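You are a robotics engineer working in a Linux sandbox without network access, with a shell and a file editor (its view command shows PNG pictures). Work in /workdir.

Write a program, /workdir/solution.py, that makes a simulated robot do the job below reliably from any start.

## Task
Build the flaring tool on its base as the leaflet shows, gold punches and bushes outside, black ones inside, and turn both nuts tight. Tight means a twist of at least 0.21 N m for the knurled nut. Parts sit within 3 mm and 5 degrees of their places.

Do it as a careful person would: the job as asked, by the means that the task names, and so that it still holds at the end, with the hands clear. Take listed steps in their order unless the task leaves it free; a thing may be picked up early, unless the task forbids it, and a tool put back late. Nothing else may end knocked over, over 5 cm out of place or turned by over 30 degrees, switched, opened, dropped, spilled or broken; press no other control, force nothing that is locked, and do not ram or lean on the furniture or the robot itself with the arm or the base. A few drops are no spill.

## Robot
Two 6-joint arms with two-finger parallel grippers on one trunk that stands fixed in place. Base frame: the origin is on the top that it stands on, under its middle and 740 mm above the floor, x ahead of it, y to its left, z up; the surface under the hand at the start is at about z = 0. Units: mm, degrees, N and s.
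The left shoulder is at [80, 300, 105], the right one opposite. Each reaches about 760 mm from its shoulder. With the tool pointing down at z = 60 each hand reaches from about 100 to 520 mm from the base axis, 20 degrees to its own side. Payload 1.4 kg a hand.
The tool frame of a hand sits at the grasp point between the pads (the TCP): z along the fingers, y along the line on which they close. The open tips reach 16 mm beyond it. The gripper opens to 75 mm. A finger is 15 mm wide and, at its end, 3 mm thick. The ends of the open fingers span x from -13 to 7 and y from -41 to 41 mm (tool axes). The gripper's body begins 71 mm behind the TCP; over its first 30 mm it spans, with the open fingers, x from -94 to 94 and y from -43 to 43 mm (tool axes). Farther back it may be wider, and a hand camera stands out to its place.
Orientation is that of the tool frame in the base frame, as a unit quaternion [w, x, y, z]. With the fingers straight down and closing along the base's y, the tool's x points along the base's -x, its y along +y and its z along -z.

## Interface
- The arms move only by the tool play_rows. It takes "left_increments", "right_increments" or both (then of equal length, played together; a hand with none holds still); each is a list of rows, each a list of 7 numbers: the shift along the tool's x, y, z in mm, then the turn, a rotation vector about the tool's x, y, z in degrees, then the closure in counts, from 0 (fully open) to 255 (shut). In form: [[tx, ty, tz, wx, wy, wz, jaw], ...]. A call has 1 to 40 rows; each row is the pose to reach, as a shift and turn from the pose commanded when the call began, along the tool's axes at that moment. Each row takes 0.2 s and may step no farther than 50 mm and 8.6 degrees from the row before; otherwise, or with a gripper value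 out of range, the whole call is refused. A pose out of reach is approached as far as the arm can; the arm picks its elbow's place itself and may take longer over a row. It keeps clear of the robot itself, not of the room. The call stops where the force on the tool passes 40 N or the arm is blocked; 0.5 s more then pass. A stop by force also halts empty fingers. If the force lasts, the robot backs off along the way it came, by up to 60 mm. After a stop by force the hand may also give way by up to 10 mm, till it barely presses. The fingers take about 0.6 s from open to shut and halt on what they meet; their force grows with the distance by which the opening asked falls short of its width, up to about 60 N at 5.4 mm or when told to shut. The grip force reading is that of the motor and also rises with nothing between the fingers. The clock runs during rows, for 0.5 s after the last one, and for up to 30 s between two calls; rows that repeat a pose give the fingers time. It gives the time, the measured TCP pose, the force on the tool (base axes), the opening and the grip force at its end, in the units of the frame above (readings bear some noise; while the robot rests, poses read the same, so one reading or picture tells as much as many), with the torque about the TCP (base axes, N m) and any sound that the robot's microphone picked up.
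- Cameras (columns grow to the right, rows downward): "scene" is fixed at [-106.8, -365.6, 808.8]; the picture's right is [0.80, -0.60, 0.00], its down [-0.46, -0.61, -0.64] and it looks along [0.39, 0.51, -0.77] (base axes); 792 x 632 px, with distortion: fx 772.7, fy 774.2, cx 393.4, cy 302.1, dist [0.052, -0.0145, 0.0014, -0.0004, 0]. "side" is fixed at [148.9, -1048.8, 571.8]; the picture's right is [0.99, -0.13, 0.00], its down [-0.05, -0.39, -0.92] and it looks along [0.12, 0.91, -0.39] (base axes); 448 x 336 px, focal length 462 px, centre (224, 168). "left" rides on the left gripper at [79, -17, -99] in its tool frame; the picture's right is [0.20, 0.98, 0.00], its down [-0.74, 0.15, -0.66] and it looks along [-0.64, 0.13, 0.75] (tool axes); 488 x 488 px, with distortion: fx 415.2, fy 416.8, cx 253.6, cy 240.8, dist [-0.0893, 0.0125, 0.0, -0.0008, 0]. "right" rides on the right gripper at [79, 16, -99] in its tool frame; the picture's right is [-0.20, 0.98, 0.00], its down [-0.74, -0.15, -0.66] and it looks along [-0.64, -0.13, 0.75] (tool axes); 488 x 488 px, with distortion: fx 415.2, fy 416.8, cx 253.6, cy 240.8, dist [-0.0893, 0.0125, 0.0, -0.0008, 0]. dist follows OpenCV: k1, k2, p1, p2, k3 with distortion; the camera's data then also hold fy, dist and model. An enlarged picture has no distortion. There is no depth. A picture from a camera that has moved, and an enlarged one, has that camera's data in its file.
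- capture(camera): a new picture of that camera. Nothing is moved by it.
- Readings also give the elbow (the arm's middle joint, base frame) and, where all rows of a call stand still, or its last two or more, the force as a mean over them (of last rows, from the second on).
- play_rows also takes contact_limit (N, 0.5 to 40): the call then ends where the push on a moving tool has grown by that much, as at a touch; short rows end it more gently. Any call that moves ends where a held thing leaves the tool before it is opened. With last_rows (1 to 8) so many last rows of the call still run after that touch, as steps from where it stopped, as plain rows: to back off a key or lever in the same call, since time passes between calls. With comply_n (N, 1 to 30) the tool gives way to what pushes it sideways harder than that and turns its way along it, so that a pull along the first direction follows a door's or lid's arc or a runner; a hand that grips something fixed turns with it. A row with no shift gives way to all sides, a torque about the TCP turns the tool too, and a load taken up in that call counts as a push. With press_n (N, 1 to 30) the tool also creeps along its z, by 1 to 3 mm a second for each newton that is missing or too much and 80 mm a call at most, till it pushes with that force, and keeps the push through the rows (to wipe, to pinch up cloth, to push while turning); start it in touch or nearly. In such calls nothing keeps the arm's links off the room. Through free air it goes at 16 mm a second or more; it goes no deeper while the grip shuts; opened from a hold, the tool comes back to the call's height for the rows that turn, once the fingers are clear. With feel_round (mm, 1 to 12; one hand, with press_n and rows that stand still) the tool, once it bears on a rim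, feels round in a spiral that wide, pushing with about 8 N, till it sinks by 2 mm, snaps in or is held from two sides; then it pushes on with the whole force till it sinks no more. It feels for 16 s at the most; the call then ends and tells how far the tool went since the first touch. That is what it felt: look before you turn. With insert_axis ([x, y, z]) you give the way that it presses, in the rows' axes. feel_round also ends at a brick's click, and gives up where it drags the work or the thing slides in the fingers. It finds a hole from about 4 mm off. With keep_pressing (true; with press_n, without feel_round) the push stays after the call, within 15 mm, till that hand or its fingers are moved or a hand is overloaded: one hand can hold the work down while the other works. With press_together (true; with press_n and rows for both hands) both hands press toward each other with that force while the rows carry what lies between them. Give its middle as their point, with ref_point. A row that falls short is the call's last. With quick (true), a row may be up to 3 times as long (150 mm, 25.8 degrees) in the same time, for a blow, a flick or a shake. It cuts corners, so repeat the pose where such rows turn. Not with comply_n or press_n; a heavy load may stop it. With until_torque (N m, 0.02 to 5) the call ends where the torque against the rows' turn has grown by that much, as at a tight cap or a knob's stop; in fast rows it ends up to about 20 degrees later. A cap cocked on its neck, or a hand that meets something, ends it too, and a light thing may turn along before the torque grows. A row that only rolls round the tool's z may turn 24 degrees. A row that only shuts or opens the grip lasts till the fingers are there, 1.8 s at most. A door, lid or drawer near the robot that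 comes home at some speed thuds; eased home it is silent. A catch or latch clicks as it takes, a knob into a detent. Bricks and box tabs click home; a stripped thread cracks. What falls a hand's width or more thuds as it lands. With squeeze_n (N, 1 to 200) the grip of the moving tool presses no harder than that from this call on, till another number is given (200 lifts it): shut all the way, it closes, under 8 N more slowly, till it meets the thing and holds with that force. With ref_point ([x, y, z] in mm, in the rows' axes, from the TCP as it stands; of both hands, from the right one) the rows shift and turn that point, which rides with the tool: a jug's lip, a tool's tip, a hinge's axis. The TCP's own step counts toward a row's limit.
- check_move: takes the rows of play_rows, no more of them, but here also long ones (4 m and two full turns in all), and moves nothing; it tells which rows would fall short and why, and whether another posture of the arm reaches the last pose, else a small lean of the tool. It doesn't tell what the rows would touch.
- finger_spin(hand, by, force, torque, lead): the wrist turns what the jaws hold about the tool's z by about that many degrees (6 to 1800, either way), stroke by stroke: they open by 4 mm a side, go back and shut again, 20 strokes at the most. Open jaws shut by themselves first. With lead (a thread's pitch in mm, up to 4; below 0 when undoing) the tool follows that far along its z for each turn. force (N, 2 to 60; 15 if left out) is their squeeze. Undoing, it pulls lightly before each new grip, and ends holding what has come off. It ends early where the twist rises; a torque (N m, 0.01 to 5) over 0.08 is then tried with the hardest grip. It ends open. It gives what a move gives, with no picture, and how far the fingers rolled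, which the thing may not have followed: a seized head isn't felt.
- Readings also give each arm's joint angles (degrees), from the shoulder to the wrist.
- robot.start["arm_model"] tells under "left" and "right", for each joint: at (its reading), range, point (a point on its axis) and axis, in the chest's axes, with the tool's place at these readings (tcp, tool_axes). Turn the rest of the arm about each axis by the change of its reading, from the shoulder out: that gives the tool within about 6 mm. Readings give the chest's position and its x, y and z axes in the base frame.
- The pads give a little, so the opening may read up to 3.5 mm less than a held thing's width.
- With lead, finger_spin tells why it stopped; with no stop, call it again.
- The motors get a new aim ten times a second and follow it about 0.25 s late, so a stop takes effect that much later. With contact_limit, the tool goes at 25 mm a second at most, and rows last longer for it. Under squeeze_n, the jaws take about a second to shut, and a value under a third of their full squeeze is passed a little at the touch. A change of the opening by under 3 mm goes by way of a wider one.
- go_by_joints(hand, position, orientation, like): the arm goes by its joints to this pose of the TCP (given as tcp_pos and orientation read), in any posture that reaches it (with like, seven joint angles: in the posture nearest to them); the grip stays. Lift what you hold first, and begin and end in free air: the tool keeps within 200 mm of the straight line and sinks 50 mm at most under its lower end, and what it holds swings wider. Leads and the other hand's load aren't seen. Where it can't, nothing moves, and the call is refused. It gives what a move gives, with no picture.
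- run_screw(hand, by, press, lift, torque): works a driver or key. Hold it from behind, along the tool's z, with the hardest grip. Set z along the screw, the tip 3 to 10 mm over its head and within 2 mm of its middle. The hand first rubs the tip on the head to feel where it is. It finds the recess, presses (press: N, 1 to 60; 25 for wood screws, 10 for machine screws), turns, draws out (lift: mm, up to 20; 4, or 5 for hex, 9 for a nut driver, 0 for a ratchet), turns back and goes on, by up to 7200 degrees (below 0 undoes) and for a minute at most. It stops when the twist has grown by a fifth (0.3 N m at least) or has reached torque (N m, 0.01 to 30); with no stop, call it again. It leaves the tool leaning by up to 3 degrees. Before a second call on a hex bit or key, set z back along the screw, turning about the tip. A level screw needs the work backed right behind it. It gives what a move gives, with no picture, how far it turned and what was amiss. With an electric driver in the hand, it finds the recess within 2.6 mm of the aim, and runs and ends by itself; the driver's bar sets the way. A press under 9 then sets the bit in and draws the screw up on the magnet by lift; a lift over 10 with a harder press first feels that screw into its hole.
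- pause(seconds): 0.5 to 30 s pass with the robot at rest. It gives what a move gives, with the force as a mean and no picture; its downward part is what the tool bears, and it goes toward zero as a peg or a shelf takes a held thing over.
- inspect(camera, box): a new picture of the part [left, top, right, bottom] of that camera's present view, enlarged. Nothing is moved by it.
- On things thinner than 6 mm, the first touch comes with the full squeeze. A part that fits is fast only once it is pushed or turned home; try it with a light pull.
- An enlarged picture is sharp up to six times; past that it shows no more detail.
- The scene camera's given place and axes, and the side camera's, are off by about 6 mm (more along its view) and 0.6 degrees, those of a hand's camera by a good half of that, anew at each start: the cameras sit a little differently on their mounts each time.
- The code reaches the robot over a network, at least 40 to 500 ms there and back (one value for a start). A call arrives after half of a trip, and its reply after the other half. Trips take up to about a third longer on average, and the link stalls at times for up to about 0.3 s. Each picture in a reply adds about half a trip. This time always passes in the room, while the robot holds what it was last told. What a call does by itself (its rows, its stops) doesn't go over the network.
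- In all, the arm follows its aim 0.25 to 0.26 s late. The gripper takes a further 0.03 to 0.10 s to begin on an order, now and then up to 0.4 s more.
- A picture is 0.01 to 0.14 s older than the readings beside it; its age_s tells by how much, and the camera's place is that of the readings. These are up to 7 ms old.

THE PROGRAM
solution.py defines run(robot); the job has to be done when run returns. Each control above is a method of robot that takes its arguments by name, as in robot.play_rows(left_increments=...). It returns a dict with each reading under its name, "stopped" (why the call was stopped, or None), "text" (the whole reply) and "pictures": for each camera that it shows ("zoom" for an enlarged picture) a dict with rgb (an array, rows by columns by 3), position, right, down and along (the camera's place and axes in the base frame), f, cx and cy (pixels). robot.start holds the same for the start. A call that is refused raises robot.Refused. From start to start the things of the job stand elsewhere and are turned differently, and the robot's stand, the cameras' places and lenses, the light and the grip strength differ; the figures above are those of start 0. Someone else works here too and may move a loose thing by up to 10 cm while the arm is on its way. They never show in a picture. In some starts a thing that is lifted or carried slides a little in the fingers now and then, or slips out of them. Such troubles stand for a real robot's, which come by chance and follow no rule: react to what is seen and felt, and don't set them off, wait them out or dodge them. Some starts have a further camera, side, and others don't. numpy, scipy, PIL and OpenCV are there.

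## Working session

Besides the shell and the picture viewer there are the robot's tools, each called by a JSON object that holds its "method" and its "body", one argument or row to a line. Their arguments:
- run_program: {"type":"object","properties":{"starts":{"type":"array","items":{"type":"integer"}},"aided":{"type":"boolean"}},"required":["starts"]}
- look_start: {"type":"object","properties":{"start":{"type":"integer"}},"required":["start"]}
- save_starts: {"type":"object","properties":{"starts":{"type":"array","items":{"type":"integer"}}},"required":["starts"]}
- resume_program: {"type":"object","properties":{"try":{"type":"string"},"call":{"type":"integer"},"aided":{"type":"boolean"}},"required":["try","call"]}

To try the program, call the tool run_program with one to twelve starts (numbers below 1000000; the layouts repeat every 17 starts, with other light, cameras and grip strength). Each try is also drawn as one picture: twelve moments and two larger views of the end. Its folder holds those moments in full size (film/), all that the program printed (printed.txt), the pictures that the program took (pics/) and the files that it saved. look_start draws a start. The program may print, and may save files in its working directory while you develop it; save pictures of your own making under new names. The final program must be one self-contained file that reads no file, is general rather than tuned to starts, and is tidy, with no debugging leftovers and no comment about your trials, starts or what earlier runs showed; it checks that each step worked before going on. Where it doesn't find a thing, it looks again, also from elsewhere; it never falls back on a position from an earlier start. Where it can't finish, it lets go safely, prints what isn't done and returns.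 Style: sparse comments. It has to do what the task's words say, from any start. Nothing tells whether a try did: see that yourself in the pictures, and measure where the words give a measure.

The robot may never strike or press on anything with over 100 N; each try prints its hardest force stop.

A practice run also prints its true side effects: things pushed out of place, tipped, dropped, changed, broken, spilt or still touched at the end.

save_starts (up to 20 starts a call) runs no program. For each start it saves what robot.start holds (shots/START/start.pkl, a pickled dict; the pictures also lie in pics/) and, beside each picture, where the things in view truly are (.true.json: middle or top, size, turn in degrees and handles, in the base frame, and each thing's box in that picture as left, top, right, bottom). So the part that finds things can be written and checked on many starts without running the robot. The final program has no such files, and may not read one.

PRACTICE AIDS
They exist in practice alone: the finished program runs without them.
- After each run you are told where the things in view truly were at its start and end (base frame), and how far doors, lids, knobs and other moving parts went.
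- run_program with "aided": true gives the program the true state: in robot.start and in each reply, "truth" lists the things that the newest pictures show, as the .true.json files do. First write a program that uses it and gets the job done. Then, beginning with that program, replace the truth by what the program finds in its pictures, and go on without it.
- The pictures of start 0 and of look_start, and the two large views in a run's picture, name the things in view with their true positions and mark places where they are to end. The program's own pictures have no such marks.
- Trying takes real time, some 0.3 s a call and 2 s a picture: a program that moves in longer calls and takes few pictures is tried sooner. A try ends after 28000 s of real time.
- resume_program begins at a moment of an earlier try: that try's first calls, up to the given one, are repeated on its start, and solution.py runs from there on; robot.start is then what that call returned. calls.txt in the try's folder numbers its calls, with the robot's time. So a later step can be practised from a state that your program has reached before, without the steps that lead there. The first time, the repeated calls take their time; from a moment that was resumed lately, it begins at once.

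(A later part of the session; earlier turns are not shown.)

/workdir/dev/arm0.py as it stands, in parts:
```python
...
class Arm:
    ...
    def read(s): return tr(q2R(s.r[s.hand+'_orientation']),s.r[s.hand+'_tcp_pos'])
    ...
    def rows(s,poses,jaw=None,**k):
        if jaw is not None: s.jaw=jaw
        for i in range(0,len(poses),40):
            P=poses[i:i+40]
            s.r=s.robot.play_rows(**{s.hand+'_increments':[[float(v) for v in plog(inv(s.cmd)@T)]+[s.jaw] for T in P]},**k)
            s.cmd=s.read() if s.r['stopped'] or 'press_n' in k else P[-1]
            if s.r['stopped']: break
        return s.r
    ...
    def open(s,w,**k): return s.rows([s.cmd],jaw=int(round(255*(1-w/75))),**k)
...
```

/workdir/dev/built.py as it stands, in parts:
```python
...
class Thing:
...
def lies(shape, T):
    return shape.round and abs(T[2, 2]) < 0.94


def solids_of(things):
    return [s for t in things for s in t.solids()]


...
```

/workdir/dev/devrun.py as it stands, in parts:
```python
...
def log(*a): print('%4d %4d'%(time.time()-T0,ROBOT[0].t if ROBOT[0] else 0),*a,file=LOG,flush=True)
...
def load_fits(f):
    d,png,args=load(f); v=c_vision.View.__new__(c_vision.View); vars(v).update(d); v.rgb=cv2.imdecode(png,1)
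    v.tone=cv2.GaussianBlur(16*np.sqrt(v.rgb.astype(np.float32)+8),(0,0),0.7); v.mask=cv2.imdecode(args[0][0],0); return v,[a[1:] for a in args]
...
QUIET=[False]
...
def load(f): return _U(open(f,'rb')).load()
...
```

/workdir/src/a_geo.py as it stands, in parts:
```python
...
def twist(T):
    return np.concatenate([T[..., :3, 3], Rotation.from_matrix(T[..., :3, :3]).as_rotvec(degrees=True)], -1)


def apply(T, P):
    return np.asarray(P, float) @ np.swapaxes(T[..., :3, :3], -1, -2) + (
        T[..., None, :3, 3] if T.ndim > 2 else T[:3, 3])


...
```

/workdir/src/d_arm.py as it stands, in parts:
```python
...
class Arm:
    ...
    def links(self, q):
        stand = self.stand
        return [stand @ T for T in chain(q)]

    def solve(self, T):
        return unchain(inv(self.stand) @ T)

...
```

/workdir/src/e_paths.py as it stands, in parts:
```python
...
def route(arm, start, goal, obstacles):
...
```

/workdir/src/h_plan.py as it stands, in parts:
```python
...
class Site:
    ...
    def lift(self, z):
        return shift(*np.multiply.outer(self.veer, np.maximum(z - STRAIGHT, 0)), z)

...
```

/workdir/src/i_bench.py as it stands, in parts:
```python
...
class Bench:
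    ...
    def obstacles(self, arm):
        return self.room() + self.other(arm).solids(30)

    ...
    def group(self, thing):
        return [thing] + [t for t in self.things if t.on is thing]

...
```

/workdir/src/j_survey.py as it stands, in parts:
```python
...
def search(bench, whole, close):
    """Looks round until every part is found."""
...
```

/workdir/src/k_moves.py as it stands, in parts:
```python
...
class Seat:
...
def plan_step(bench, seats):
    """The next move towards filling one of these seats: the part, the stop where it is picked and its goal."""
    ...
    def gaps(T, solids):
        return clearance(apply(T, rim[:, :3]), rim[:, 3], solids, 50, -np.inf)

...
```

View /workdir/viz/t3.png

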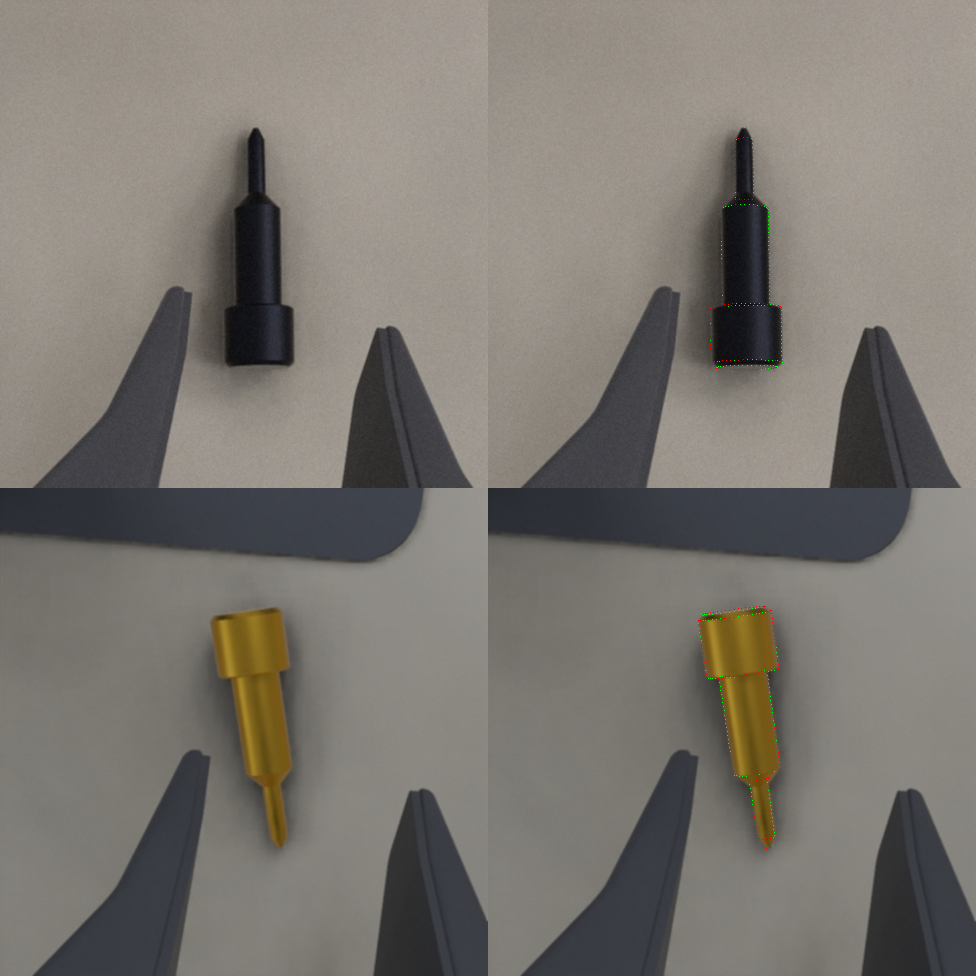

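```bash
cd /workdir; f() { grep -v "      pin\|missing" $1 | grep -B$3 -A$4 "$2" | awk '{k=$3" "$4; if(k==p && $3 ~ /fit#/){n++; if(n>1) next} else n=0; p=k; print}' | cut -c1-260; }; echo 75; f runs/033_start75/log.txt "SETBACK the gold punch cannot\|did not come up\|no free path" 9 3; echo 74; f runs/033_start74/log.txt "SETBACK" 56 1 | tail -42
```

```text
75
1328 1031    fit#589 black punch   sup 0.61 sc 0.34 n 49 [ 0.   0.   0.2 -0.   0.  -0. ] [0.3 0.3 0.5]
1328 1031 checkpoint 589
1336 1031 == gold punch left [ 112.1 -115.5    4.8] seat 11 [  0.  -0.  11.   0. -55.   0.]
1343 1042    fit#591 gold punch    sup 0.64 sc 0.28 n 287 [ 1.6 -0.2  0.9  0.1  0.2  0.5] [0.5 0.2 0.5]
1343 1042   colour gold punch [np.float64(0.91), np.float64(0.0)]
1346 1044    fit#593 gold punch    sup 0.76 sc 0.35 n 287 [0.5 0.8 1.  0.  0.  0.2] [0.5 0.1 0.3]
1351 1051   at [-1.2  1.2 -0.4 -0.1 -0.6  0.1]
1353 1053   grip 10.4
1357 1056    fit#602 gold punch    sup 0.78 sc 0.39 n 216 [-0.1  0.  -0.3  0.1 -3.   0.1] [0.3 0.1 0.4]
1357 1056 SETBACK the gold punch cannot be fitted as it is held
1364 1061    fit#605 gold punch    sup 0.85 sc 0.41 n 220 [ 0.1  0.  -0.3 -0.1 -0.2 -0.1] [0.3 0.1 0.4]
1371 1066    fit#607 gold punch    sup 0.85 sc 0.42 n 220 [ 0.1  0.  -0.1 -0.   0.  -0. ] [0.3 0.1 0.4]
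1380 1076    fit#613 gold punch    sup 0.77 sc 0.37 n 204 [ 0.7  0.1 -0.2  0.2 -0.1 -0.1] [0.2 0.5 0.5]
--
2344 2117    fit#1127 gold punch    sup 0.16 sc 0.06 n 251 [-10.4  -2.2   0.9  -7.5  -1.3   4.4] [0.3 0.9 3.4]
2344 2117    fit#1127 gold punch    sup 0.26 sc 0.11 n 249 [-11.2   0.6   3.5   6.1  -0.3  -1.6] [0.2 0.6 2.3]
2344 2117   colour gold punch [np.float64(0.89), np.float64(0.0)]
2348 2122    fit#1129 gold punch    sup 0.81 sc 0.35 n 289 [ 0.3 -0.6 -0.4  0.  -0.1 -0.3] [0.1 0.1 0.5]
2352 2129   at [ 3.1 -2.3 -0.6  0.8  0.6 -0.3]
2355 2133   grip 10.4
2357 2134    TEXT 1138 left hand out of reach, approached as far as the arm can: row 2 (row 2: the arm would meet the robot's body; short by 4.0 mm and 0.0 degrees) | left joints allow a turn about the tool's z of: [0.0, -10.0] [-38.7, 5.4, 0.0, 134.3, 73.7, 8
2357 2134 SETBACK the gold punch did not come up
2359 2136    TEXT 1140 left hand out of reach, approached as far as the arm can: row 1 (row 1: the arm would meet the robot's body; short by 4.0 mm and 0.0 degrees) | left joints allow a turn about the tool's z of: [0.0, 0.0] [-38.7, 5.4, 0.0, 134.3, 73.7, 88.
2361 2137    TEXT 1141 left hand out of reach, approached as far as the arm can: row 1 (row 1: the arm would meet the robot's body; short by 5.0 mm and 0.0 degrees) | left joints allow a turn about the tool's z of: [0.0, 0.0] [-38.7, 5.4, 0.0, 134.3, 73.7, 88.
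2362 2137    fit#1142 gold punch    sup 0.42 sc 0.19 n 194 [ 2.9 -0.2  0.6  0.  -1.8 -0. ] [0.5 0.1 0.6]
2362 2137    fit#1142 gold punch    sup 0.82 sc 0.44 n 193 [  1.6  -0.1  -0.3   0.  -12.8  -0.1] [0.3 0.1 0.4]
2370 2137 SETBACK no free path for the left arm
2378 2148    TEXT 1144 left hand out of reach, approached as far as the arm can: row 1 (row 1: the arm would meet the robot's body; short by 4.0 mm and 0.0 degrees) | left joints allow a turn about the tool's z of: [0.0, 0.0] [-38.7, 5.4, 0.0, 134.3, 73.7, 88.
2381 2150    fit#1146 gold punch    sup 0.88 sc 0.53 n 193 [ 0.   0.1 -0.  -0.  -0.   0.1] [0.3 0.1 0.3]
2388 2156    fit#1148 gold punch    sup 0.84 sc 0.51 n 195 [ 0.   0.   0.   0.1  0.1 -0.1] [0.3 0.1 0.4]
74
1343 1000    fit#528 base          sup 0.92 sc 0.49 n 816 [-0.4  0.2 -0.   0.1  0.1 -0.1] [0.1 0.3 0.3]
1343 1000    fit#528 black punch   sup 0.82 sc 0.44 n 48 [ 0.   0.   0.5 -0.   0.   0. ] [0.2 0.3 0.5]
1343 1000 checkpoint 528
1352 1000 == gold punch right [ 265.  -112.4    4.9] seat 5 [ 0. -0. 11. -0. 65. -0.]
1363 1014    fit#530 gold punch    sup 0.70 sc 0.37 n 237 [-3.2 -1.2  0.2  0.   0.1  1.6] [0.1 0.1 0.5]
1363 1014   colour gold punch [np.float64(0.94), np.float64(0.0)]
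1366 1017    fit#532 gold punch    sup 0.80 sc 0.40 n 329 [-0.3  0.5  0.3  0.   0.   0.1] [0.1 0.1 0.4]
1368 1021   at [ 0.2  0.4 -0.8 -0.2 -0.   0.2]
1372 1024   grip 10.7
1376 1026    fit#538 gold punch    sup 0.83 sc 0.51 n 266 [-0.   0.1 -0.2 -0.1 -0.3  0.2] [0.2 0.1 0.3]
1376 1026   place 14.216417733483558 6.0 [ 40.    1.2 129.3   6.3 -54.9 -40.7]
1385 1033    fit#540 gold punch    sup 0.84 sc 0.56 n 264 [ 0.  -0.  -0.   0.  -0.2 -0.1] [0.2 0.1 0.3]
1388 1033    fit#541 base          sup 0.81 sc 0.44 n 900 [-2.4  1.9  1.2 -0.1 -0.1  0.1] [0.1 0.3 0.1]
1393 1038    fit#544 base          sup 0.81 sc 0.45 n 1032 [-2.7  2.   1.1 -0.1 -0.2  0.2] [0.1 0.2 0.1]
1398 1042   at gate 30 (0, 0) 0.9 [-0.1  0.6] [-0.1  0.   0.   0.1 -0.  -0.4]
1400 1044   push 20 20.1 [ 0.5 -0.5] [0.3, -0.3, 1.2]
1403 1045    fit#550 base          sup 0.79 sc 0.42 n 1073 [-1.7  1.8  1.5  0.   0.  -0. ] [0.1 0.2 0.1]
1408 1050   at gate 18 (0, 0) 1.7 [ 0.5 -0.4] [ 0.  -0.2  0.3 -0.2 -0.1 -0.1]
1414 1051   push 8 14.6 [-0.7  0.7] [2.6, -7.0, 10.2]
1429 1056   at gate 18 (1.3, 0) 1.7 [ 0.3 -0.1] [-0.  -0.4  0.6 -0.6  0.4  0.2]
1434 1058   push 8 14.3 [-0.2 -0.2] [-0.7, -6.9, 9.9]
1444 1063   at gate 18 (-1.3, 0) 1.3 [-0.2 -0.5] [ 0.1  0.1  0.1 -0.2  0.4  0.1]
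1450 1065   push 8 7.9 [0.5 0.9] [-0.3, -0.5, 2.6]
1457 1066   push 4.5 4.0 [0.8 0.4] [0.1, -0.3, 1.7]
1466 1071    fit#569 base          sup 0.83 sc 0.44 n 900 [-0.5  0.4  1.6 -0.1 -0.2  0.1] [0.1 0.3 0.1]
1466 1071    fit#569 gold punch    sup 0.59 sc 0.35 n 73 [ 0.   0.   0.1 -0.   0.1 -0. ] [0.3 0.3 0.1]
1466 1071 checkpoint 569
1468 1071 == gold punch right [437.9  46.1   4.9] seat 16 [ -0.  -0.  13.  -0. -60.  -0.]
1474 1077    fit#571 gold punch    sup 0.88 sc 0.46 n 220 [ 1.5  0.6  0.1  0.1  0.2 -1.2] [0.2 0.4 0.5]
1474 1077   colour gold punch [np.float64(0.91), np.float64(0.01)]
1476 1079    fit#573 gold punch    sup 0.89 sc 0.49 n 257 [-0.3 -0.4  0.7 -0.2 -0.3 -0.3] [0.2 0.4 0.3]
1482 1088   at [ 0.3 -1.8 -2.4  0.4  0.3  0.1]
1485 1092   grip 0.0
1486 1093 SETBACK the jaws did not close on the gold punch
1532 1132    fit#607 base          sup 0.83 sc 0.44 n 497 [ 2.2 -0.6 -0.1 -0.   0.   0.2] [0.8 0.8 1. ]
1532 1132    fit#607 board         sup 0.90 sc 0.45 n 337 [-0.1 -0.   0.1  0.  -0.   0.1] [0.9 1.  1. ]
1532 1132 checkpoint 609
1534 1132 == gold punch right [439.   46.4   5.6] seat 16 [ 0. -0. 11. -0. 80.  0.]
1542 1144    fit#612 gold punch    sup 0.17 sc 0.07 n 250 [ 7.1 16.2  0.  -0.   0.   4.5] [0.3 0.2 0.7]
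1542 1144    fit#612 gold punch    sup 0.19 sc 0.10 n 174 [ 3.7 16.5  0.  -0.8  0.3  0. ] [1.7 0.6 5. ]
1544 1144 SETBACK the gold punch is not where it was
1591 1184    fit#637 base          sup 0.83 sc 0.45 n 497 [ 2.2 -0.7 -0.1 -0.   0.   0.2] [0.8 0.8 1. ]
```

```bash
cd /workdir; f() { grep -v "      pin\|missing" $1 | grep -B$3 -A$4 "$2" | awk '{k=$3" "$4; if(k==p && $3 ~ /fit#/){n++; if(n>1) next} else n=0; p=k; print}' | cut -c1-260; }; echo 77; f runs/033_start77/log.txt "SETBACK the dowel" 52 1;  f runs/033_start77/log.txt "SETBACK the base" 12 6; echo 67; f runs/033_start67/log.txt "SETBACK" 8 1; echo 72;  grep -A45 "== backing" runs/033_start72/log.txt | cut -c1-200
```

```text
77
 412  314   push -1.5 0.1 [ 0.3 -0.5] [1.1, -1.5, 3.6]
 417  318    fit#136 base          sup 0.87 sc 0.55 n 466 [-0.7  0.8  1.1 -0.3  0.1 -0.1] [0.1 0.1 0.2]
 417  318    fit#136 dowel         sup 0.96 sc 0.51 n 69 [ 0.  -0.1  1.   0.  -0.  -0. ] [0.3 0.2 0.9]
 417  318 checkpoint 136
 421  318 == dowel right [340.3 209.6  27.2] seat 10 [  0.   0.   3.   0. -45.   0.]
 434  332    fit#139 dowel         sup 0.04 sc 0.02 n 262 [ 5.   5.5  0.3  0.1  0.  -1. ] [1.5 2.  0.7]
 434  332    fit#139 dowel         sup 0.17 sc 0.12 n 223 [  1.8  -2.2  -5.  -18.6   0.    0.1] [1.  5.5 1.9]
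 436  332 SETBACK the dowel is not where it was
 491  377    fit#166 base          sup 0.82 sc 0.51 n 272 [ 0.3  1.6 -0.1 -0.   0.  -0.1] [0.6 0.7 1. ]
 887  690    fit#372 base          sup 0.80 sc 0.43 n 730 [ 1.3  1.8  1.9 -0.1  0.3 -0.1] [0.3 0.1 0.2]
 888  690    fit#372 collar        sup 0.89 sc 0.42 n 128 [ 0.  -0.2 -0.1  0.  -0.1 -0. ] [0.3 0.2 0.4]
 888  690 checkpoint 372
 889  690 == collar left [377.2 453.7  40. ] seat 3 [  0.   0.  13.   0. -15.   0.]
 899  699    fit#374 collar        sup 0.86 sc 0.43 n 433 [-0.3  1.3 -0.6  0.2 -0.  -0. ] [0.1 0.1 0.3]
 901  700    fit#376 collar        sup 0.88 sc 0.49 n 639 [-0.6  0.4 -0.5  0.3  0.1  0. ] [0.1 0.1 0.2]
 904  704   at [ 0.2 -0.2  0.3  0.   0.1 -0.2]
 910  706   grip 26.1
 914  708    fit#382 collar        sup 0.87 sc 0.52 n 577 [ 0.9  0.3  0.6 -0.2 -0.4 -0. ] [0.1 0.  0.2]
 914  708   place 4.220393837775411 0.0 [ -25.7    4.4  124.7   48.3   15.2 -101.3]
 920  713    fit#384 collar        sup 0.90 sc 0.52 n 576 [ 0.1 -0.  -0.1 -0.1  0.1 -0. ] [0.1 0.  0.2]
 922  713    fit#385 base          sup 0.21 sc 0.09 n 570 [ 8.2 -4.  -0.1 -0.  -0.  -0.5] [0.4 0.4 0.9]
 922  713 SETBACK the base is not where it was
 925  715    fit#387 collar        sup 0.90 sc 0.52 n 576 [ 0.  0. -0. -0.  0. -0.] [0.1 0.  0.2]
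 931  719    fit#389 collar        sup 0.93 sc 0.56 n 576 [-0.1  0.   0.1 -0.1 -0.3 -0. ] [0.1 0.  0.1]
 941  728    fit#395 collar        sup 0.86 sc 0.47 n 428 [-0.2 -0.   0.1  0.  -0.1 -0. ] [0.1 0.1 0.4]
 994  767    fit#423 base          sup 0.34 sc 0.15 n 476 [ 5.2  1.8  0.1  0.  -0.  -0. ] [0.7 0.9 1. ]
 995  767    fit#423 base          sup 0.87 sc 0.53 n 399 [21.3  5.4 -0.1 -0.   0.   7.5] [0.5 0.7 1. ]
 999  772    fit#425 base          sup 0.78 sc 0.39 n 966 [-0.5 -2.3  0.5 -0.3  0.2  0.2] [0.2 0.2 0.4]
67
 334  253   push -1.5 -0.1 [-0.2 -0.7] [0.7, -0.2, 2.4]
 338  256    fit#135 base          sup 0.89 sc 0.51 n 447 [ 0.4  0.3 -0.1 -0.  -0.   0. ] [0.1 0.1 0.2]
 338  256    fit#135 dowel         sup 0.87 sc 0.53 n 69 [-0.   0.   0.2 -0.  -0.   0. ] [0.2 0.3 0.6]
 338  256 checkpoint 135
 346  266    fit#138 die plate     sup 0.72 sc 0.36 n 295 [-1.  -0.3 -0.1 -0.1  3.4 -0.1] [0.5 0.2 0.9]
 349  269    fit#140 die plate     sup 0.82 sc 0.46 n 352 [ 0.1 -0.7 -0.6 -0.2 -3.6 -0. ] [0.4 0.3 0.7]
 350  269 == die plate right [ 234.  -251.     7.4] seat 2 [-0.   0.  10.5  0.  10.   0. ]
 358  278    fit#142 die plate     sup 0.03 sc 0.01 n 438 [-1.   0.3  0.  -0.  -0.   0.1] [0.6 1.1 1.2]
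 358  278 SETBACK the die plate is not where it was
 391  298    fit#169 base          sup 0.85 sc 0.44 n 279 [ 1.   0.7 -0.   0.   0.   0. ] [0.4 0.7 1. ]
72
1330  907 == backing plate right [ 407.3 -385.9   26.4] seat 2 [ 0.  0.  7.  0. -0.  0.]
1333  910    fit#604 backing plate sup 0.93 sc 0.60 n 295 [ 1.4  0.8  0.6 -0.   0.  -0. ] [0.1 0.7 0.5]
1335  911    fit#606 backing plate sup 0.94 sc 0.60 n 301 [-0.4  1.2 -0.7  0.   0.   0.1] [0.1 0.7 0.4]
1338  916   at [-0.2 -0.2  0.5  0.1 -0.2  0.1]
1341  918   grip 43.7
1345  920    fit#613 backing plate sup 0.92 sc 0.51 n 451 [-2.  -0.1  0.7 -0.2  0.4 -0.1] [0.7 0.1 0.3]
1345  920   place 4.1490399046774975 0.0 [ 44.1   0.1 109.2  70.8   0.1  64.9]
1353  926    fit#615 backing plate sup 0.56 sc 0.31 n 255 [ 0.9 -0.6  0.8 -0.1  4.8 -0.3] [1.2 0.1 0.8]
1353  926    fit#615 backing plate sup 0.76 sc 0.44 n 300 [-1.  -0.1  9.3 -0.1  0.5 -0.1] [1.2 0.1 0.9]
1353  926   place 5.271050054722272 0.0 [ 44.7  -0.3 107.4  72.9   0.6  65.5]
1357  928    fit#617 backing plate sup 0.94 sc 0.54 n 300 [ 0.5  0.2  2.  -0.2 -1.4  0.1] [0.8 0.1 0.3]
1357  928   place 5.350169627543474 0.0 [ 62.1  -6.  112.4  73.    0.1 -97.1]
1367  936    fit#619 backing plate sup 0.94 sc 0.60 n 300 [ 0.3 -0.   0.4  0.1 -0.5 -0. ] [0.8 0.1 0.3]
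1369  936    fit#620 base          sup 1.00 sc 0.66 n 61 [-0.  -0.1  0.  -0.   0.   0.4] [2.8 1.1 1. ]
1373  939    fit#623 base          sup 1.00 sc 0.67 n 54 [ 0.   0.1 -0.   0.   0.   0.4] [2.8 1.1 1. ]
1376  942   at gate 23 (0, 0) 0.8 [-0.3  1.3] [ 0.1 -0.1  0.1 -0.4  1.2  0.2]
1377  943   push 13 12.7 [-0.3 -0. ] [2.0, 3.1, -3.2]
1380  945    fit#630 base          sup 0.93 sc 0.56 n 82 [-2.6  0.5  0.4  0.   0.   0.3] [1.3 0.5 0.8]
1384  948   at gate 5 (0, 0) 1.8 [ 0.6 -0.3] [ 0.3 -0.1 -0.2 -0.3  1.   0.3]
1387  949   push -1.5 0.9 [-0.1  0.4] [1.1, 1.0, -1.8]
1391  950   push -1.5 0.8 [-0.1  0.4] [2.5, 1.0, 1.6]
1399  954    fit#639 base          sup 0.97 sc 0.66 n 165 [ 0.6 -0.3  0.7  0.2 -0.  -0.1] [0.7 0.4 0.6]
1399  954    fit#639 backing plate sup 0.94 sc 0.61 n 280 [ 0.  -0.1  0.7  0.  -0.1 -0. ] [0.3 0.1 0.4]
1399  954 checkpoint 639
1399  954 == nut left [402.4  58.7  43. ] seat 2 [-0.  0. 11.  0. 20. -0.]
1409  965    fit#642 nut           sup 0.78 sc 0.39 n 318 [ 1.3  0.3 -0.6  0.1  0.1  0. ] [0.3 0.1 0.3]
1411  966    fit#644 nut           sup 0.81 sc 0.43 n 482 [ 0.4  0.1  0.1 -0.1 -0.2  0. ] [0.2 0.1 0.2]
1414  970   at [ 0.5 -0.   1.   0.  -0.1 -0.2]
1417  972   grip 31.0
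1420  974    fit#651 nut           sup 0.81 sc 0.46 n 476 [ 0.9  0.1 -0.7 -0.4  0.3  0.1] [0.1 0.1 0.2]
1420  974   place 2.957322341946627 0.0 [-77.2  13.5  88.2  58.2   2.1   2.7]
1426  978    fit#653 nut           sup 0.86 sc 0.50 n 476 [ 0.  0. -0. -0.  0.  0.] [0.1 0.1 0.2]
1429  978    fit#654 base          sup 0.77 sc 0.41 n 946 [ 3.9 -3.1  0.2 -0.3 -0.   0.1] [0.2 0.2 0.3]
1433  981    fit#657 base          sup 0.76 sc 0.40 n 1102 [ 2.7 -3.7 -0.5 -0.2  0.  -0. ] [0.1 0.2 0.3]
1437  985   at gate 6 (0, 0) 1.4 [-0.5 -0.1] [-0.3 -0.  -0.3  0.2  0.1  0. ]
1441  986   push -1.5 0.4 [-0.5  0.8] [1.8, -3.5, 6.7]
1445  987   push -1.5 0.4 [-0.5  0.7] [1.8, -2.3, 6.9]
1451  990    fit#666 base          sup 0.78 sc 0.41 n 735 [ 0.4  0.4 -0.4 -0.2 -0.  -0. ] [0.2 0.2 0.3]
1451  990    fit#666 nut           sup 0.88 sc 0.51 n 159 [ 0.1 -0.   0.5  0.2  0.1 -0. ] [0.1 0.3 0.3]
1451  990 checkpoint 666
1451  990 == nut left [397.4 214.6  43. ] seat 2 [ 0.  0. 11. -0. 30. -0.]
1455  995    fit#668 nut           sup 0.75 sc 0.38 n 335 [ 0.4 -0.1 -0.9 -0.   0.3  0. ] [0.3 0.1 0.3]
1457  997    fit#670 nut           sup 0.72 sc 0.41 n 445 [ 0.2 -0.3 -0.2  0.  -0.2  0. ] [0.2 0.1 0.1]
1459  999   at [-0.2  0.6 -0.3  0.2  0.1  0.1]
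1462 1001   grip 31.0
1465 1003    fit#675 nut           sup 0.78 sc 0.47 n 438 [ 0.1  0.1 -0.6 -0.1 -0.2  0.1] [0.1 0.1 0.2]
```

```bash
cd /workdir; ls runs/033_start77; sed -n 366,388p runs/033_start77/calls.txt | cut -c1-300; grep -B24 "checkpoint 372" runs/033_start77/log.txt | cut -c1-200; cat runs/03[23]_start*/log.txt | grep "  at \[" | sed 's/.*at \[//; s/\]//' | python3 -c "
import sys,numpy as np
a=np.array([[float(x) for x in l.split()] for l in sys.stdin]); n=np.linalg.norm(a[:,:3],axis=1); print(len(a),np.percentile(n,[50,80,90,95,99]));print(a[n>2])"
```

```text
calls.txt
film
film.png
fits
log.txt
pics
printed.txt
solution.py
state
366 680.8 s play_rows
367 681.8 s play_rows
368 682.9 s play_rows
369 685.4 s play_rows
370 685.6 s capture
371 690.8 s play_rows
372 691.0 s capture
373 699.2 s play_rows
374 699.4 s inspect
375 700.8 s play_rows
376 701.0 s inspect
377 703.1 s play_rows
378 704.2 s play_rows
379 705.3 s play_rows
380 706.4 s play_rows
381 708.5 s play_rows
382 708.7 s inspect
383 713.1 s play_rows
384 713.2 s inspect
385 713.8 s capture
386 715.4 s play_rows
387 715.6 s inspect
388 719.1 s play_rows
 819  635   push -1.5 -0.3 [-0.1 -0.3] [0.5, -0.8, 4.2]
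 824  639    fit#338 base          sup 0.73 sc 0.39 n 1222 [ 0.  -1.4  1.1  0.1  0.4  0.1] [0.1 0.1 0.2]
 824  639    fit#338 gold bush     sup 0.86 sc 0.49 n 86 [ 0.  -0.  -0.2 -0.   0.   0. ] [0.2 0.3 0.5]
 824  639 checkpoint 338
 825  639 == collar left [376.9 401.7  40. ] seat 3 [  0.  -0.  13.  -0. -15.  -0.]
 830  645    fit#340 collar        sup 0.83 sc 0.40 n 432 [ 0.1  1.  -1.  -0.1 -0.   0. ] [0.1 0.1 0.3]
 831  647    fit#342 collar        sup 0.88 sc 0.46 n 639 [ 0.1  0.3 -0.3 -0.2 -0.1 -0. ] [0.  0.1 0.2]
 834  650   at [ 0.3  0.3 -0.1  0.1 -0.  -0.1]
 838  652   grip 26.7
 842  654    fit#348 collar        sup 0.89 sc 0.50 n 599 [ 0.2  0.3  0.3 -0.4 -0.6 -0.1] [0.1 0.  0.2]
 842  654   place 8.364008567812512 8.0 [ -55.8   11.5  116.5   49.    15.6 -101.5]
 852  662    fit#350 collar        sup 0.93 sc 0.55 n 600 [ 0.1  0.  -0.1 -0.2  0.2 -0.1] [0.1 0.  0.1]
 854  662    fit#351 base          sup 0.85 sc 0.47 n 550 [-1.2 -0.6  0.6 -0.2  0.  -0.3] [0.1 0.2 0.4]
 857  665    fit#354 base          sup 0.87 sc 0.48 n 522 [-1.3 -0.9  0.6 -0.1  0.  -0.4] [0.2 0.2 0.4]
 861  668   at gate 95 (0, 0) 0.8 [ 0.4 -0.2] [-0.1 -0.  -0.1 -0.1  0.4  0.1]
 862  669   push 85 86.3 [-0.5 -0.5] [1.6, -2.1, 2.2]
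 865  671    fit#361 base          sup 0.85 sc 0.46 n 582 [-0.8 -0.4  0.7 -0.2  0.1 -0.4] [0.1 0.2 0.3]
 868  674   at gate 77 (0, 0) 1.2 [-0.1  0.3] [ 0.  -0.2  0.  -0.2  0.3  0. ]
 870  675   push 67 67.5 [1.  0.7] [-0.2, -1.1, 1.1]
 877  680   push 6.5 7.2 [0.5 0.1] [-0.1, 0.3, 2.1]
 883  685    fit#370 base          sup 0.84 sc 0.46 n 759 [-1.1 -0.6  0.6 -0.3  0.  -0.4] [0.1 0.2 0.4]
 883  685    fit#370 collar        sup 0.77 sc 0.34 n 107 [-0.  -0.   1.1  0.  -0.   0. ] [0.2 0.3 2. ]
 887  690    fit#372 base          sup 0.80 sc 0.43 n 730 [ 1.3  1.8  1.9 -0.1  0.3 -0.1] [0.3 0.1 0.2]
 888  690    fit#372 collar        sup 0.89 sc 0.42 n 128 [ 0.  -0.2 -0.1  0.  -0.1 -0. ] [0.3 0.2 0.4]
 888  690 checkpoint 372
408 [0.70710678 1.06770783 1.47410908 1.92936822 2.84003479]
[[-2.3  0.2 -0.7 -0.1 -0.3  0. ]
 [ 1.3 -1.3 -0.8  0.4  0.1  0. ]
 [ 1.3  0.6 -1.6  0.2  0.4  0. ]
 [ 1.2  1.9 -3.3 -0.4  0.3  0.1]
 [ 1.7  0.8 -1.1 -0.3  0.7  0. ]
 [ 3.2  0.  -0.7  0.1  0.9 -0.2]
 [ 2.7 -0.2 -0.4  0.2  0.9  0.4]
 [ 1.5 -0.7 -2.   0.   0.4  0. ]
 [-1.3 -1.1 -1.5  0.2  0.4 -0.1]
 [-0.2  2.1 -0.5 -0.4 -0.1  0.3]
 [-0.4  2.  -0.3 -0.2 -0.  -0.2]
 [ 0.3 -1.8 -2.4  0.4  0.3  0.1]
 [ 3.1 -2.3 -0.6  0.8  0.6 -0.3]
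 [-1.6 -0.6 -1.1  0.2 -0.2 -0.1]
 [ 1.9 -0.3 -0.8  0.2  0.8  0.4]
 [ 2.1  0.9 -1.7  0.   0.4  0.1]]
```

```bash
cd /workdir; cat > /tmp/t4.py <<'E'
import sys; sys.path[:0]=['/workdir/dev','/workdir/src']
from benches import *
b=load('/workdir/runs/033_start77/state/372.pkl'); L,R=b.arms
print(twist(b.base.T),L.q,twist(L.pose),R.q,twist(R.pose))
seats=[s for s in b.steps[3] if not s.thing]
thing,stop,goal=plan_step(b,seats); print(thing.centre,stop.arm.name)
for arm,goal in ((R,R.rest),(L,L.solve(stop.lift@stop.tool))):
    way=route(arm,arm.q,goal,b.obstacles(arm)); print(way)
    for a,c in zip(way,way[1:]):
        q=np.linspace(a,c,40); print(arm.gaps(q,solids_of(b.group(b.base)),arm.width)); print(arm.links(q)[-1][::5,:3,3])
E
python3 /tmp/t4.py; ls runs/033_start77/film runs/033_start77/pics | head -30
```

```text
[224.4  38.3   0.    0.    0.   45.2] [-80.7  26.7  79.6  82.4 -18.9 -69.3] [129.1 -31.8  91.7  18.1 161.4  18.9] [-44.6 -34.9 109.6  80.3   0.7   0.5] [ 165.6 -406.2  210.1   59.9  143.7  -14.1]
[377.2 453.7  40. ] left
[[-44.6 -34.9 109.6  80.3   0.7   0.5]
 [-42.  -35.  115.   76.    0.    0. ]]
[12. 12. 12. 12. 12. 12. 12. 12. 12. 12. 12. 12. 12. 12. 12. 12. 12. 12. 12. 12. 12. 12. 12. 12. 12. 12. 12. 12. 12. 12. 12. 12. 12. 12. 12. 12. 12. 12. 12. 12.]
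[[ 165.6 -406.2  210.1]
 [ 167.  -406.   207.3]
 [ 168.3 -405.8  204.5]
 [ 169.7 -405.6  201.7]
 [ 171.  -405.3  198.8]
 [ 172.3 -405.   195.9]
 [ 173.6 -404.7  193.1]
 [ 174.8 -404.3  190.2]]
[[-80.7  26.7  79.6  82.4 -18.9 -69.3]
 [ 40.1  18.4  62.2  82.8  14.5 -94.8]
 [ 40.3  14.3  97.7  67.1  14.5 -94.6]]
[ 9.5 12.  12.  12.  12.  12.  12.  12.  12.  12.  12.  12.  12.  12.  12.  12.  12.  12.  12.  12.  12.  12.  12.  12.  12.  12.  12.  12.  12.  12.  12.  12.  12.  12.  12.  12.  12.  12.  12.
 12. ]
[[129.1 -31.8  91.7]
 [207.5 -17.6 105.4]
 [283.6  16.1 121.1]
 [352.1  69.4 138.6]
 [407.4 140.7 157.8]
 [444.3 226.3 178.6]
 [458.6 321.4 200.8]
 [447.8 419.2 224.2]]
[12. 12. 12. 12. 12. 12. 12. 12. 12. 12. 12. 12. 12. 12. 12. 12. 12. 12. 12. 12. 12. 12. 12. 12. 12. 12. 12. 12. 12. 12. 12. 12. 12. 12. 12. 12. 12. 12. 12. 12.]
[[420.6 494.8 243.7]
 [418.1 492.6 225.6]
 [414.5 489.7 207.4]
 [410.  485.9 189.2]
 [404.5 481.3 170.9]
 [398.1 475.8 152.7]
 [390.6 469.5 134.7]
 [382.2 462.4 117. ]]
runs/033_start77/film:
00_0s.png
01_44s.png
02_116s.png
03_209s.png
04_348s.png
05_469s.png
06_719s.png
07_768s.png
08_945s.png
09_1166s.png
10_1594s.png
11_1795s.png

runs/033_start77/pics:
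000_left.json
000_left.png
000_right.json
000_right.png
000_scene.json
000_scene.png
000_side.json
000_side.png
004_scene.json
004_scene.png
005_zoom.json
005_zoom.png
006_zoom.json
006_zoom.png
007_zoom.json
```

```bash
cd /workdir; python3 - <<'E'
import glob,re,numpy as np
for d in sorted(glob.glob('runs/03[123]_start*')):
    try: L=open(d+'/log.txt').read().split('\n')
    except: continue
    S=[]
    for l in L:
        m=re.search(r'stroke \[(.*?)\] (-?\d+) (\S+)',l)
        if m: S.append([*map(float,m.group(1).split()),int(m.group(2)),m.group(3)!='None'])
    if not S: continue
    S=np.array(S); a=np.linalg.norm(S[:,:2]-S[0,:2],axis=1)<40; out=[]
    for g in (S[a],S[~a]):
        if len(g): out.append('first %.1f last %.1f drop %.1f turned %.1f n%d'%(g[0,2],g[-1,2],g[0,2]-g[-1,2],g[:,3].sum()*1.5/360,len(g)))
    print(d,' | '.join(out), sum(' nuts ' in l for l in L))
E
```

```text
runs/031_start51 first 111.1 last 102.8 drop 8.3 turned 9.0 n11 | first 110.6 last 101.6 drop 9.0 turned 9.4 n14 4
runs/031_start52 first 111.7 last 103.2 drop 8.5 turned 9.4 n12 | first 111.6 last 103.3 drop 8.3 turned 9.0 n11 3
runs/031_start55 first 113.4 last 103.1 drop 10.3 turned 10.2 n12 | first 111.1 last 103.6 drop 7.5 turned 7.7 n9 3
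runs/031_start56 first 110.3 last 101.7 drop 8.6 turned 9.0 n11 | first 110.9 last 101.8 drop 9.1 turned 9.4 n12 4
runs/032_start59 first 111.1 last 102.8 drop 8.3 turned 8.8 n11 | first 113.0 last 103.5 drop 9.5 turned 9.7 n11 3
runs/032_start61 first 111.7 last 102.8 drop 8.9 turned 9.3 n11 | first 110.5 last 101.4 drop 9.1 turned 9.2 n11 4
runs/032_start62 first 111.2 last 102.3 drop 8.9 turned 8.9 n11 | first 112.2 last 103.3 drop 8.9 turned 9.3 n13 4
runs/032_start63 first 110.9 last 102.3 drop 8.6 turned 9.1 n13 | first 110.2 last 101.2 drop 9.0 turned 9.2 n11 5
runs/032_start64 first 112.2 last 103.1 drop 9.1 turned 9.2 n11 | first 110.3 last 101.7 drop 8.6 turned 9.0 n11 4
runs/032_start65 first 110.3 last 101.2 drop 9.1 turned 9.3 n12 | first 109.9 last 101.6 drop 8.3 turned 8.9 n11 4
runs/032_start66 first 110.8 last 102.5 drop 8.3 turned 9.0 n11 | first 111.5 last 102.6 drop 8.9 turned 9.5 n13 4
runs/033_start67 first 110.5 last 101.5 drop 9.0 turned 9.1 n13 | first 110.8 last 101.4 drop 9.4 turned 9.4 n11 5
runs/033_start70 first 110.1 last 101.9 drop 8.2 turned 9.2 n13 | first 110.0 last 101.3 drop 8.7 turned 9.3 n11 5
runs/033_start72 first 113.6 last 103.5 drop 10.1 turned 10.7 n11 | first 111.7 last 107.1 drop 4.6 turned 4.9 n54 10
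runs/033_start74 first 110.5 last 102.1 drop 8.4 turned 9.0 n11 | first 110.3 last 101.3 drop 9.0 turned 9.3 n11 4
runs/033_start77 first 110.4 last 102.0 drop 8.4 turned 8.6 n11 | first 110.5 last 101.6 drop 8.9 turned 9.6 n12 4
runs/033_start81 first 113.3 last 104.1 drop 9.2 turned 10.2 n10 | first 111.6 last 106.7 drop 4.9 turned 5.3 n54 10
```

```bash
cd /workdir; cat > /tmp/t5.py <<'E'
import sys,glob,re; sys.path[:0]=['/workdir/dev','/workdir/src']
from benches import *
QUIET[0]=True; rows=[]
for d in sorted(glob.glob('/workdir/runs/03[23]_start*')):
    L=open(d+'/log.txt').read().split('\n')
    for i,l in enumerate(L):
        if re.search(r'== (gold|black) punch',l):
            blk=L[i+1:i+60]
            g=[k for k,x in enumerate(blk) if ' grip ' in x or 'SETBACK' in x]
            if not g or 'SETBACK' in blk[g[0]] or 'fit#' not in blk[g[0]+1]: continue
            ns=sorted({int(n) for x in blk[:g[0]] for n in re.findall(r'fit#(\d+)',x)})
            if len(ns)!=2: continue
            nh=int(re.findall(r'fit#(\d+)',blk[g[0]+1])[0]); r=[]
            for n in ns:
                v,args=load_fits('%s/fits/%04d.pkl'%(d,n)); things,a,k=args[0]
                if not lies(things[0].shape,things[0].T): break
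                f=Fit(v,things,*a,**k); f2=Fit(v,[Thing(things[0].shape,f.T)],(4,4,5,1,1,1),a[1],reach=1.5)
                r+=[f.support,f2.support,f.x[2],f2.x[2],np.sqrt(f2.covariance[2,2])]; T=f.T
            else:
                v,args=load_fits('%s/fits/%04d.pkl'%(d,nh)); things,a,k=args[-1]; f=Fit(v,things,*a,**k)
                gp=np.array([0,0,35]); dz=apply(f.T,gp)-apply(things[0].T,gp)
                rows.append(r+[dz[2],f.support]); print(d[-7:],l.split('== ')[1][:28],np.array(rows[-1]).round(2).tolist())
a=np.array(rows); print(a.mean(0),a.std(0)); np.set_printoptions(precision=2); print(np.corrcoef(a[:,[3,8,10]].T), np.polyfit(a[:,8],a[:,10],1))
E
python3 /tmp/t5.py
```

```text
start59 black punch left [409.7 345. [0.63, 0.75, -0.33, -4.99, 1.33, 0.63, 0.67, -0.78, -0.93, 0.57, -3.21, 0.84]
start59 gold punch left [262.2 322.  [0.63, 0.65, -0.38, -1.04, 0.87, 0.65, 0.71, -0.41, -0.55, 0.54, -0.33, 0.68]
start59 gold punch right [ 363.8 -23 [0.65, 0.65, 0.06, 0.12, 0.81, 0.61, 0.63, -0.02, -0.08, 0.49, -0.54, 0.68]
start59 black punch left [655.9 209. [0.84, 0.82, 0.6, 0.14, 0.31, 0.86, 0.86, -0.23, -0.02, 0.19, 0.06, 0.77]
start60 gold punch left [387.4 603.  [0.88, 0.89, 0.67, 0.21, 0.34, 0.89, 0.88, 0.21, 0.03, 0.23, 0.47, 0.93]
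start60 gold punch right [210.6 306. [0.89, 0.87, 0.67, 0.24, 0.37, 0.9, 0.89, 0.44, 0.06, 0.24, -0.22, 0.89]
start61 gold punch left [500.8 174.4 [0.86, 0.87, 0.18, 0.1, 0.36, 0.84, 0.84, -0.09, -0.02, 0.26, 0.12, 0.85]
start61 gold punch left [334.9 232.9 [0.84, 0.84, -0.16, -0.22, 0.48, 0.86, 0.85, -0.08, -0.03, 0.33, -0.22, 0.89]
start61 black punch left [248.7 289. [0.73, 0.74, -0.25, -0.79, 0.94, 0.74, 0.73, -0.67, -0.48, 0.55, -0.16, 0.75]
start61 black punch left [526.  443. [0.68, 0.74, -0.53, -1.22, 0.83, 0.72, 0.68, 0.03, -2.27, 0.81, -0.35, 0.88]
start61 black punch left [413.  159. [0.85, 0.85, -0.11, -0.03, 0.25, 0.92, 0.91, 0.19, 0.01, 0.16, 0.54, 0.94]
start62 black punch right [238.5   4 [0.79, 0.77, -0.17, -1.04, 0.76, 0.78, 0.77, -0.17, -0.76, 0.53, 0.13, 0.73]
start62 black punch right [482.5  42 [0.88, 0.87, 1.02, 0.34, 0.38, 0.88, 0.88, 0.72, 0.13, 0.26, -0.74, 0.91]
start62 gold punch left [199.8 202.1 [0.77, 0.76, -0.01, -0.07, 0.7, 0.83, 0.81, -0.14, -0.06, 0.42, -0.96, 0.75]
start62 gold punch left [538.6  84.3 [0.73, 0.76, -0.4, -1.39, 0.96, 0.76, 0.75, -0.44, -0.47, 0.55, 0.38, 0.82]
start62 black punch right [ 349.7 -2 [0.69, 0.69, -0.1, -0.18, 0.78, 0.75, 0.73, -0.04, -0.03, 0.45, 0.27, 0.74]
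start63 gold punch left [594.7 257.1 [0.81, 0.83, -0.15, -0.31, 0.61, 0.88, 0.89, 0.87, 0.31, 0.33, -0.77, 0.85]
start63 black punch left [200.4 149. [0.87, 0.88, -0.64, -0.64, 0.46, 0.92, 0.92, -0.29, -0.12, 0.31, 0.11, 0.69]
start63 gold punch left [391.  380.6 [0.56, 0.66, -0.12, -1.25, 0.8, 0.6, 0.68, -0.19, -0.86, 0.53, -0.81, 0.74]
start63 black punch left [534.9 171. [0.62, 0.64, -0.02, -1.99, 1.0, 0.66, 0.68, -0.44, -1.26, 0.6, -1.22, 0.24]
start64 gold punch left [213.3 155.2 [0.75, 0.76, 0.07, 0.08, 0.84, 0.84, 0.83, 0.14, 0.07, 0.46, -0.23, 0.89]
start64 gold punch left [220.2 336.8 [0.77, 0.76, 0.16, 0.31, 0.86, 0.78, 0.82, 0.14, 0.08, 0.47, -0.73, 0.72]
start64 black punch left [365.6   3. [0.73, 0.8, -0.41, -1.68, 0.78, 0.73, 0.75, -0.35, -0.94, 0.51, -0.24, 0.77]
start64 black punch left [510.1  42. [0.71, 0.77, -0.18, -0.99, 0.79, 0.81, 0.81, 0.38, 0.02, 0.38, -0.26, 0.77]
start64 black punch right [354.  -69 [0.79, 0.81, 0.48, 0.06, 0.4, 0.86, 0.86, 0.36, 0.04, 0.25, -0.68, 0.86]
start65 gold punch left [367.5 500.8 [0.66, 0.65, 0.01, 0.02, 0.83, 0.73, 0.74, -0.05, -0.16, 0.5, -0.36, 0.67]
start65 black punch left [434.2 406. [0.67, 0.64, 0.11, 0.12, 0.74, 0.66, 0.65, -0.11, -0.25, 0.48, 0.59, 0.73]
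start65 black punch left [618.4 353. [0.6, 0.63, 0.09, -2.31, 2.3, 0.0, 0.0, 0.0, 0.0, 5.0, 3.2, 0.9]
start65 black punch left [313.3 461. [0.62, 0.59, -0.07, -0.08, 0.93, 0.68, 0.71, -0.18, -0.98, 0.64, 0.47, 0.85]
start65 gold punch left [556.1 334.7 [0.8, 0.86, -0.08, 0.56, 0.93, 0.76, 0.87, 0.37, 1.23, 0.59, 0.87, 0.87]
start65 gold punch left [339.4 461.5 [0.81, 0.81, -0.01, -0.05, 0.83, 0.8, 0.8, 0.21, 0.18, 0.47, 0.66, 0.86]
start66 black punch left [286.  483. [0.78, 0.79, -0.0, 0.01, 0.91, 0.78, 0.79, 0.12, 0.05, 0.54, 1.22, 0.83]
start66 gold punch left [537.8 489.1 [0.68, 0.76, 0.03, 0.63, 0.91, 0.76, 0.78, 0.37, 0.25, 0.5, 0.48, 0.92]
start66 gold punch left [422.3 524.7 [0.77, 0.79, 0.03, 0.06, 0.81, 0.85, 0.81, 0.1, -0.03, 0.52, -6.37, 0.23]
start66 black punch left [633.1 405. [0.74, 0.89, 0.3, 0.95, 0.26, 0.69, 0.69, 0.7, 0.16, 0.27, -0.96, 0.91]
start67 black punch left [420.6 215. [0.86, 0.86, -0.43, -0.14, 0.34, 0.87, 0.86, -0.27, -0.04, 0.22, 0.53, 0.86]
start67 gold punch left [249.7 219.  [0.67, 0.65, -0.12, -0.31, 0.77, 0.71, 0.71, 0.02, 0.05, 0.41, -0.41, 0.76]
start67 black punch left [646.9 432. [0.79, 0.83, -0.35, -2.7, 1.07, 0.73, 0.7, -0.43, 1.97, 0.51, 0.63, 0.81]
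start67 gold punch left [443.1 560.6 [0.7, 0.68, -0.11, -0.95, 0.86, 0.68, 0.69, -0.04, -0.15, 0.58, -0.23, 0.65]
start67 gold punch right [290.2 -67. [0.77, 0.77, -0.1, -0.28, 0.96, 0.84, 0.84, -0.14, -0.13, 0.52, 0.13, 0.87]
start70 gold punch left [248.9 109.5 [0.74, 0.74, -0.26, -1.48, 0.91, 0.85, 0.83, -0.05, -0.16, 0.52, 0.18, 0.81]
start70 gold punch left [264.7  -5.4 [0.75, 0.75, -0.11, -0.82, 0.92, 0.82, 0.82, 0.34, 0.37, 0.53, 0.59, 0.88]
start70 gold punch left [135.  -74.6 [0.73, 0.83, 0.69, 1.23, 0.56, 0.81, 0.81, 1.25, 0.41, 0.33, 0.58, 0.87]
start70 gold punch left [212.9 -56.9 [0.66, 0.66, 0.11, 0.65, 0.88, 0.62, 0.62, 0.38, 0.49, 0.49, 0.25, 0.71]
start70 black punch left [451.3 217. [0.57, 0.52, -0.09, -0.31, 0.88, 0.64, 0.64, -0.08, -0.11, 0.5, -2.27, 0.75]
start70 black punch left [642.9 453. [0.56, 0.6, -0.02, -2.01, 0.84, 0.67, 0.65, 0.03, -1.45, 0.44, -0.98, 0.7]
start70 black punch right [296.  -44 [0.81, 0.82, -0.18, -0.48, 0.63, 0.85, 0.85, -0.07, -0.04, 0.38, 0.01, 0.83]
start71 black punch right [278.8 187 [0.73, 0.81, -0.31, 0.28, 0.59, 0.85, 0.82, 0.72, 0.36, 0.33, -0.08, 0.89]
start71 gold punch left [367.7 288.2 [0.83, 0.84, -0.3, -0.18, 0.41, 0.77, 0.76, 0.05, 0.01, 0.31, -0.17, 0.84]
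start71 gold punch left [481.2 524.8 [0.61, 0.65, -0.16, -0.93, 1.02, 0.67, 0.67, -0.52, -0.45, 0.54, -0.88, 0.81]
start72 gold punch left [482.6  38.5 [0.82, 0.82, 0.29, 0.12, 0.44, 0.84, 0.84, -0.55, -0.16, 0.32, -0.3, 0.86]
start72 gold punch right [441.4 -65. [0.8, 0.79, 0.49, 0.24, 0.42, 0.86, 0.85, 0.39, 0.07, 0.28, -0.43, 0.77]
start72 black punch left [361.6 351. [0.55, 0.57, -0.31, -1.24, 0.74, 0.63, 0.64, -0.64, -0.57, 0.45, -0.22, 0.7]
start72 black punch right [484.4 -13 [0.76, 0.8, 0.19, 1.06, 0.84, 0.71, 0.75, -0.44, 2.42, 0.47, 1.45, 0.8]
start74 black punch left [467.2 180. [0.82, 0.82, 0.01, -0.07, 0.38, 0.83, 0.83, 0.0, -0.0, 0.25, 0.27, 0.82]
start74 black punch right [171.5  97 [0.86, 0.86, -0.12, -0.34, 0.55, 0.9, 0.91, -0.0, -0.0, 0.31, 0.39, 0.93]
start74 gold punch right [ 265.  -11 [0.7, 0.72, 0.16, 0.42, 0.76, 0.8, 0.8, 0.3, 0.2, 0.44, 0.21, 0.83]
start74 gold punch right [447.3  69. [0.88, 0.87, 0.36, 2.4, 0.77, 0.95, 0.91, 1.19, 0.86, 0.48, -0.45, 0.85]
start74 gold punch right [ 411.6 -45 [0.61, 0.9, 0.78, 2.42, 0.42, 0.71, 0.87, 1.96, 1.37, 0.3, -0.05, 0.89]
start75 gold punch left [355.  137.7 [0.61, 0.69, -0.36, -2.44, 1.04, 0.69, 0.78, -0.72, -1.23, 0.6, 0.18, 0.72]
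start75 black punch left [305.4 182. [0.73, 0.73, -0.96, -0.78, 0.45, 0.88, 0.88, -0.36, -0.07, 0.28, -0.01, 0.79]
start75 gold punch left [ 112.1 -115 [0.64, 0.8, 0.85, 2.07, 0.49, 0.76, 0.83, 1.04, 0.78, 0.35, -0.43, 0.78]
start75 gold punch left [395.8 158.9 [0.79, 0.78, -0.25, -0.27, 0.56, 0.81, 0.81, -0.06, -0.01, 0.32, -0.01, 0.77]
start75 black punch left [488.8 224. [0.56, 0.58, -0.38, -1.28, 1.0, 0.61, 0.63, -0.3, -2.1, 0.55, -1.21, 0.59]
start75 black punch right [245.  -92 [0.71, 0.83, 0.58, 1.72, 0.53, 0.68, 0.81, 0.7, 1.82, 0.28, 0.2, 0.87]
start75 gold punch left [405.1 170.9 [0.6, 0.61, -0.38, -0.97, 0.82, 0.63, 0.64, -0.55, -0.46, 0.54, -0.62, 0.69]
start77 gold punch left [387.2 602.  [0.76, 0.8, -0.02, -0.04, 0.54, 0.86, 0.86, -0.45, -0.12, 0.3, 0.2, 0.84]
start77 black punch left [285.1 263. [0.61, 0.6, -0.07, -0.24, 0.83, 0.63, 0.66, -0.28, -0.29, 0.52, -0.41, 0.69]
start77 gold punch left [210.  303.8 [0.68, 0.72, -0.43, -1.18, 0.97, 0.69, 0.74, -0.44, -0.53, 0.56, -0.69, 0.85]
start81 gold punch left [212.  155.6 [0.81, 0.82, -0.41, -0.25, 0.41, 0.85, 0.86, -0.02, 0.0, 0.28, -0.2, 0.83]
start81 gold punch left [217.8 337.6 [0.62, 0.74, -0.44, -1.26, 0.87, 0.8, 0.81, -0.73, -0.38, 0.44, -0.12, 0.71]
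start81 black punch left [364.6   4. [0.61, 0.67, -0.26, -1.62, 0.78, 0.67, 0.72, -0.92, -1.19, 0.48, -1.02, 0.69]
start81 black punch left [508.   43. [0.65, 0.68, -0.57, -1.63, 0.88, 0.71, 0.74, 0.14, -0.78, 0.48, 0.08, 0.68]
start81 black punch right [197.6  39 [0.74, 0.76, -0.38, -2.36, 1.09, 0.75, 0.72, -0.53, 3.93, 0.45, 0.57, 0.76]
[ 0.7  0.8 -0.  -0.4  0.7  0.8  0.8  0.  -0.   0.5 -0.2  0.8] [0.1 0.1 0.4 1.2 0.3 0.1 0.1 0.5 0.9 0.5 1.1 0.1]
[[1.   0.38 0.12]
 [0.38 1.   0.28]
 [0.12 0.28 1.  ]] [ 0.35 -0.18]
```

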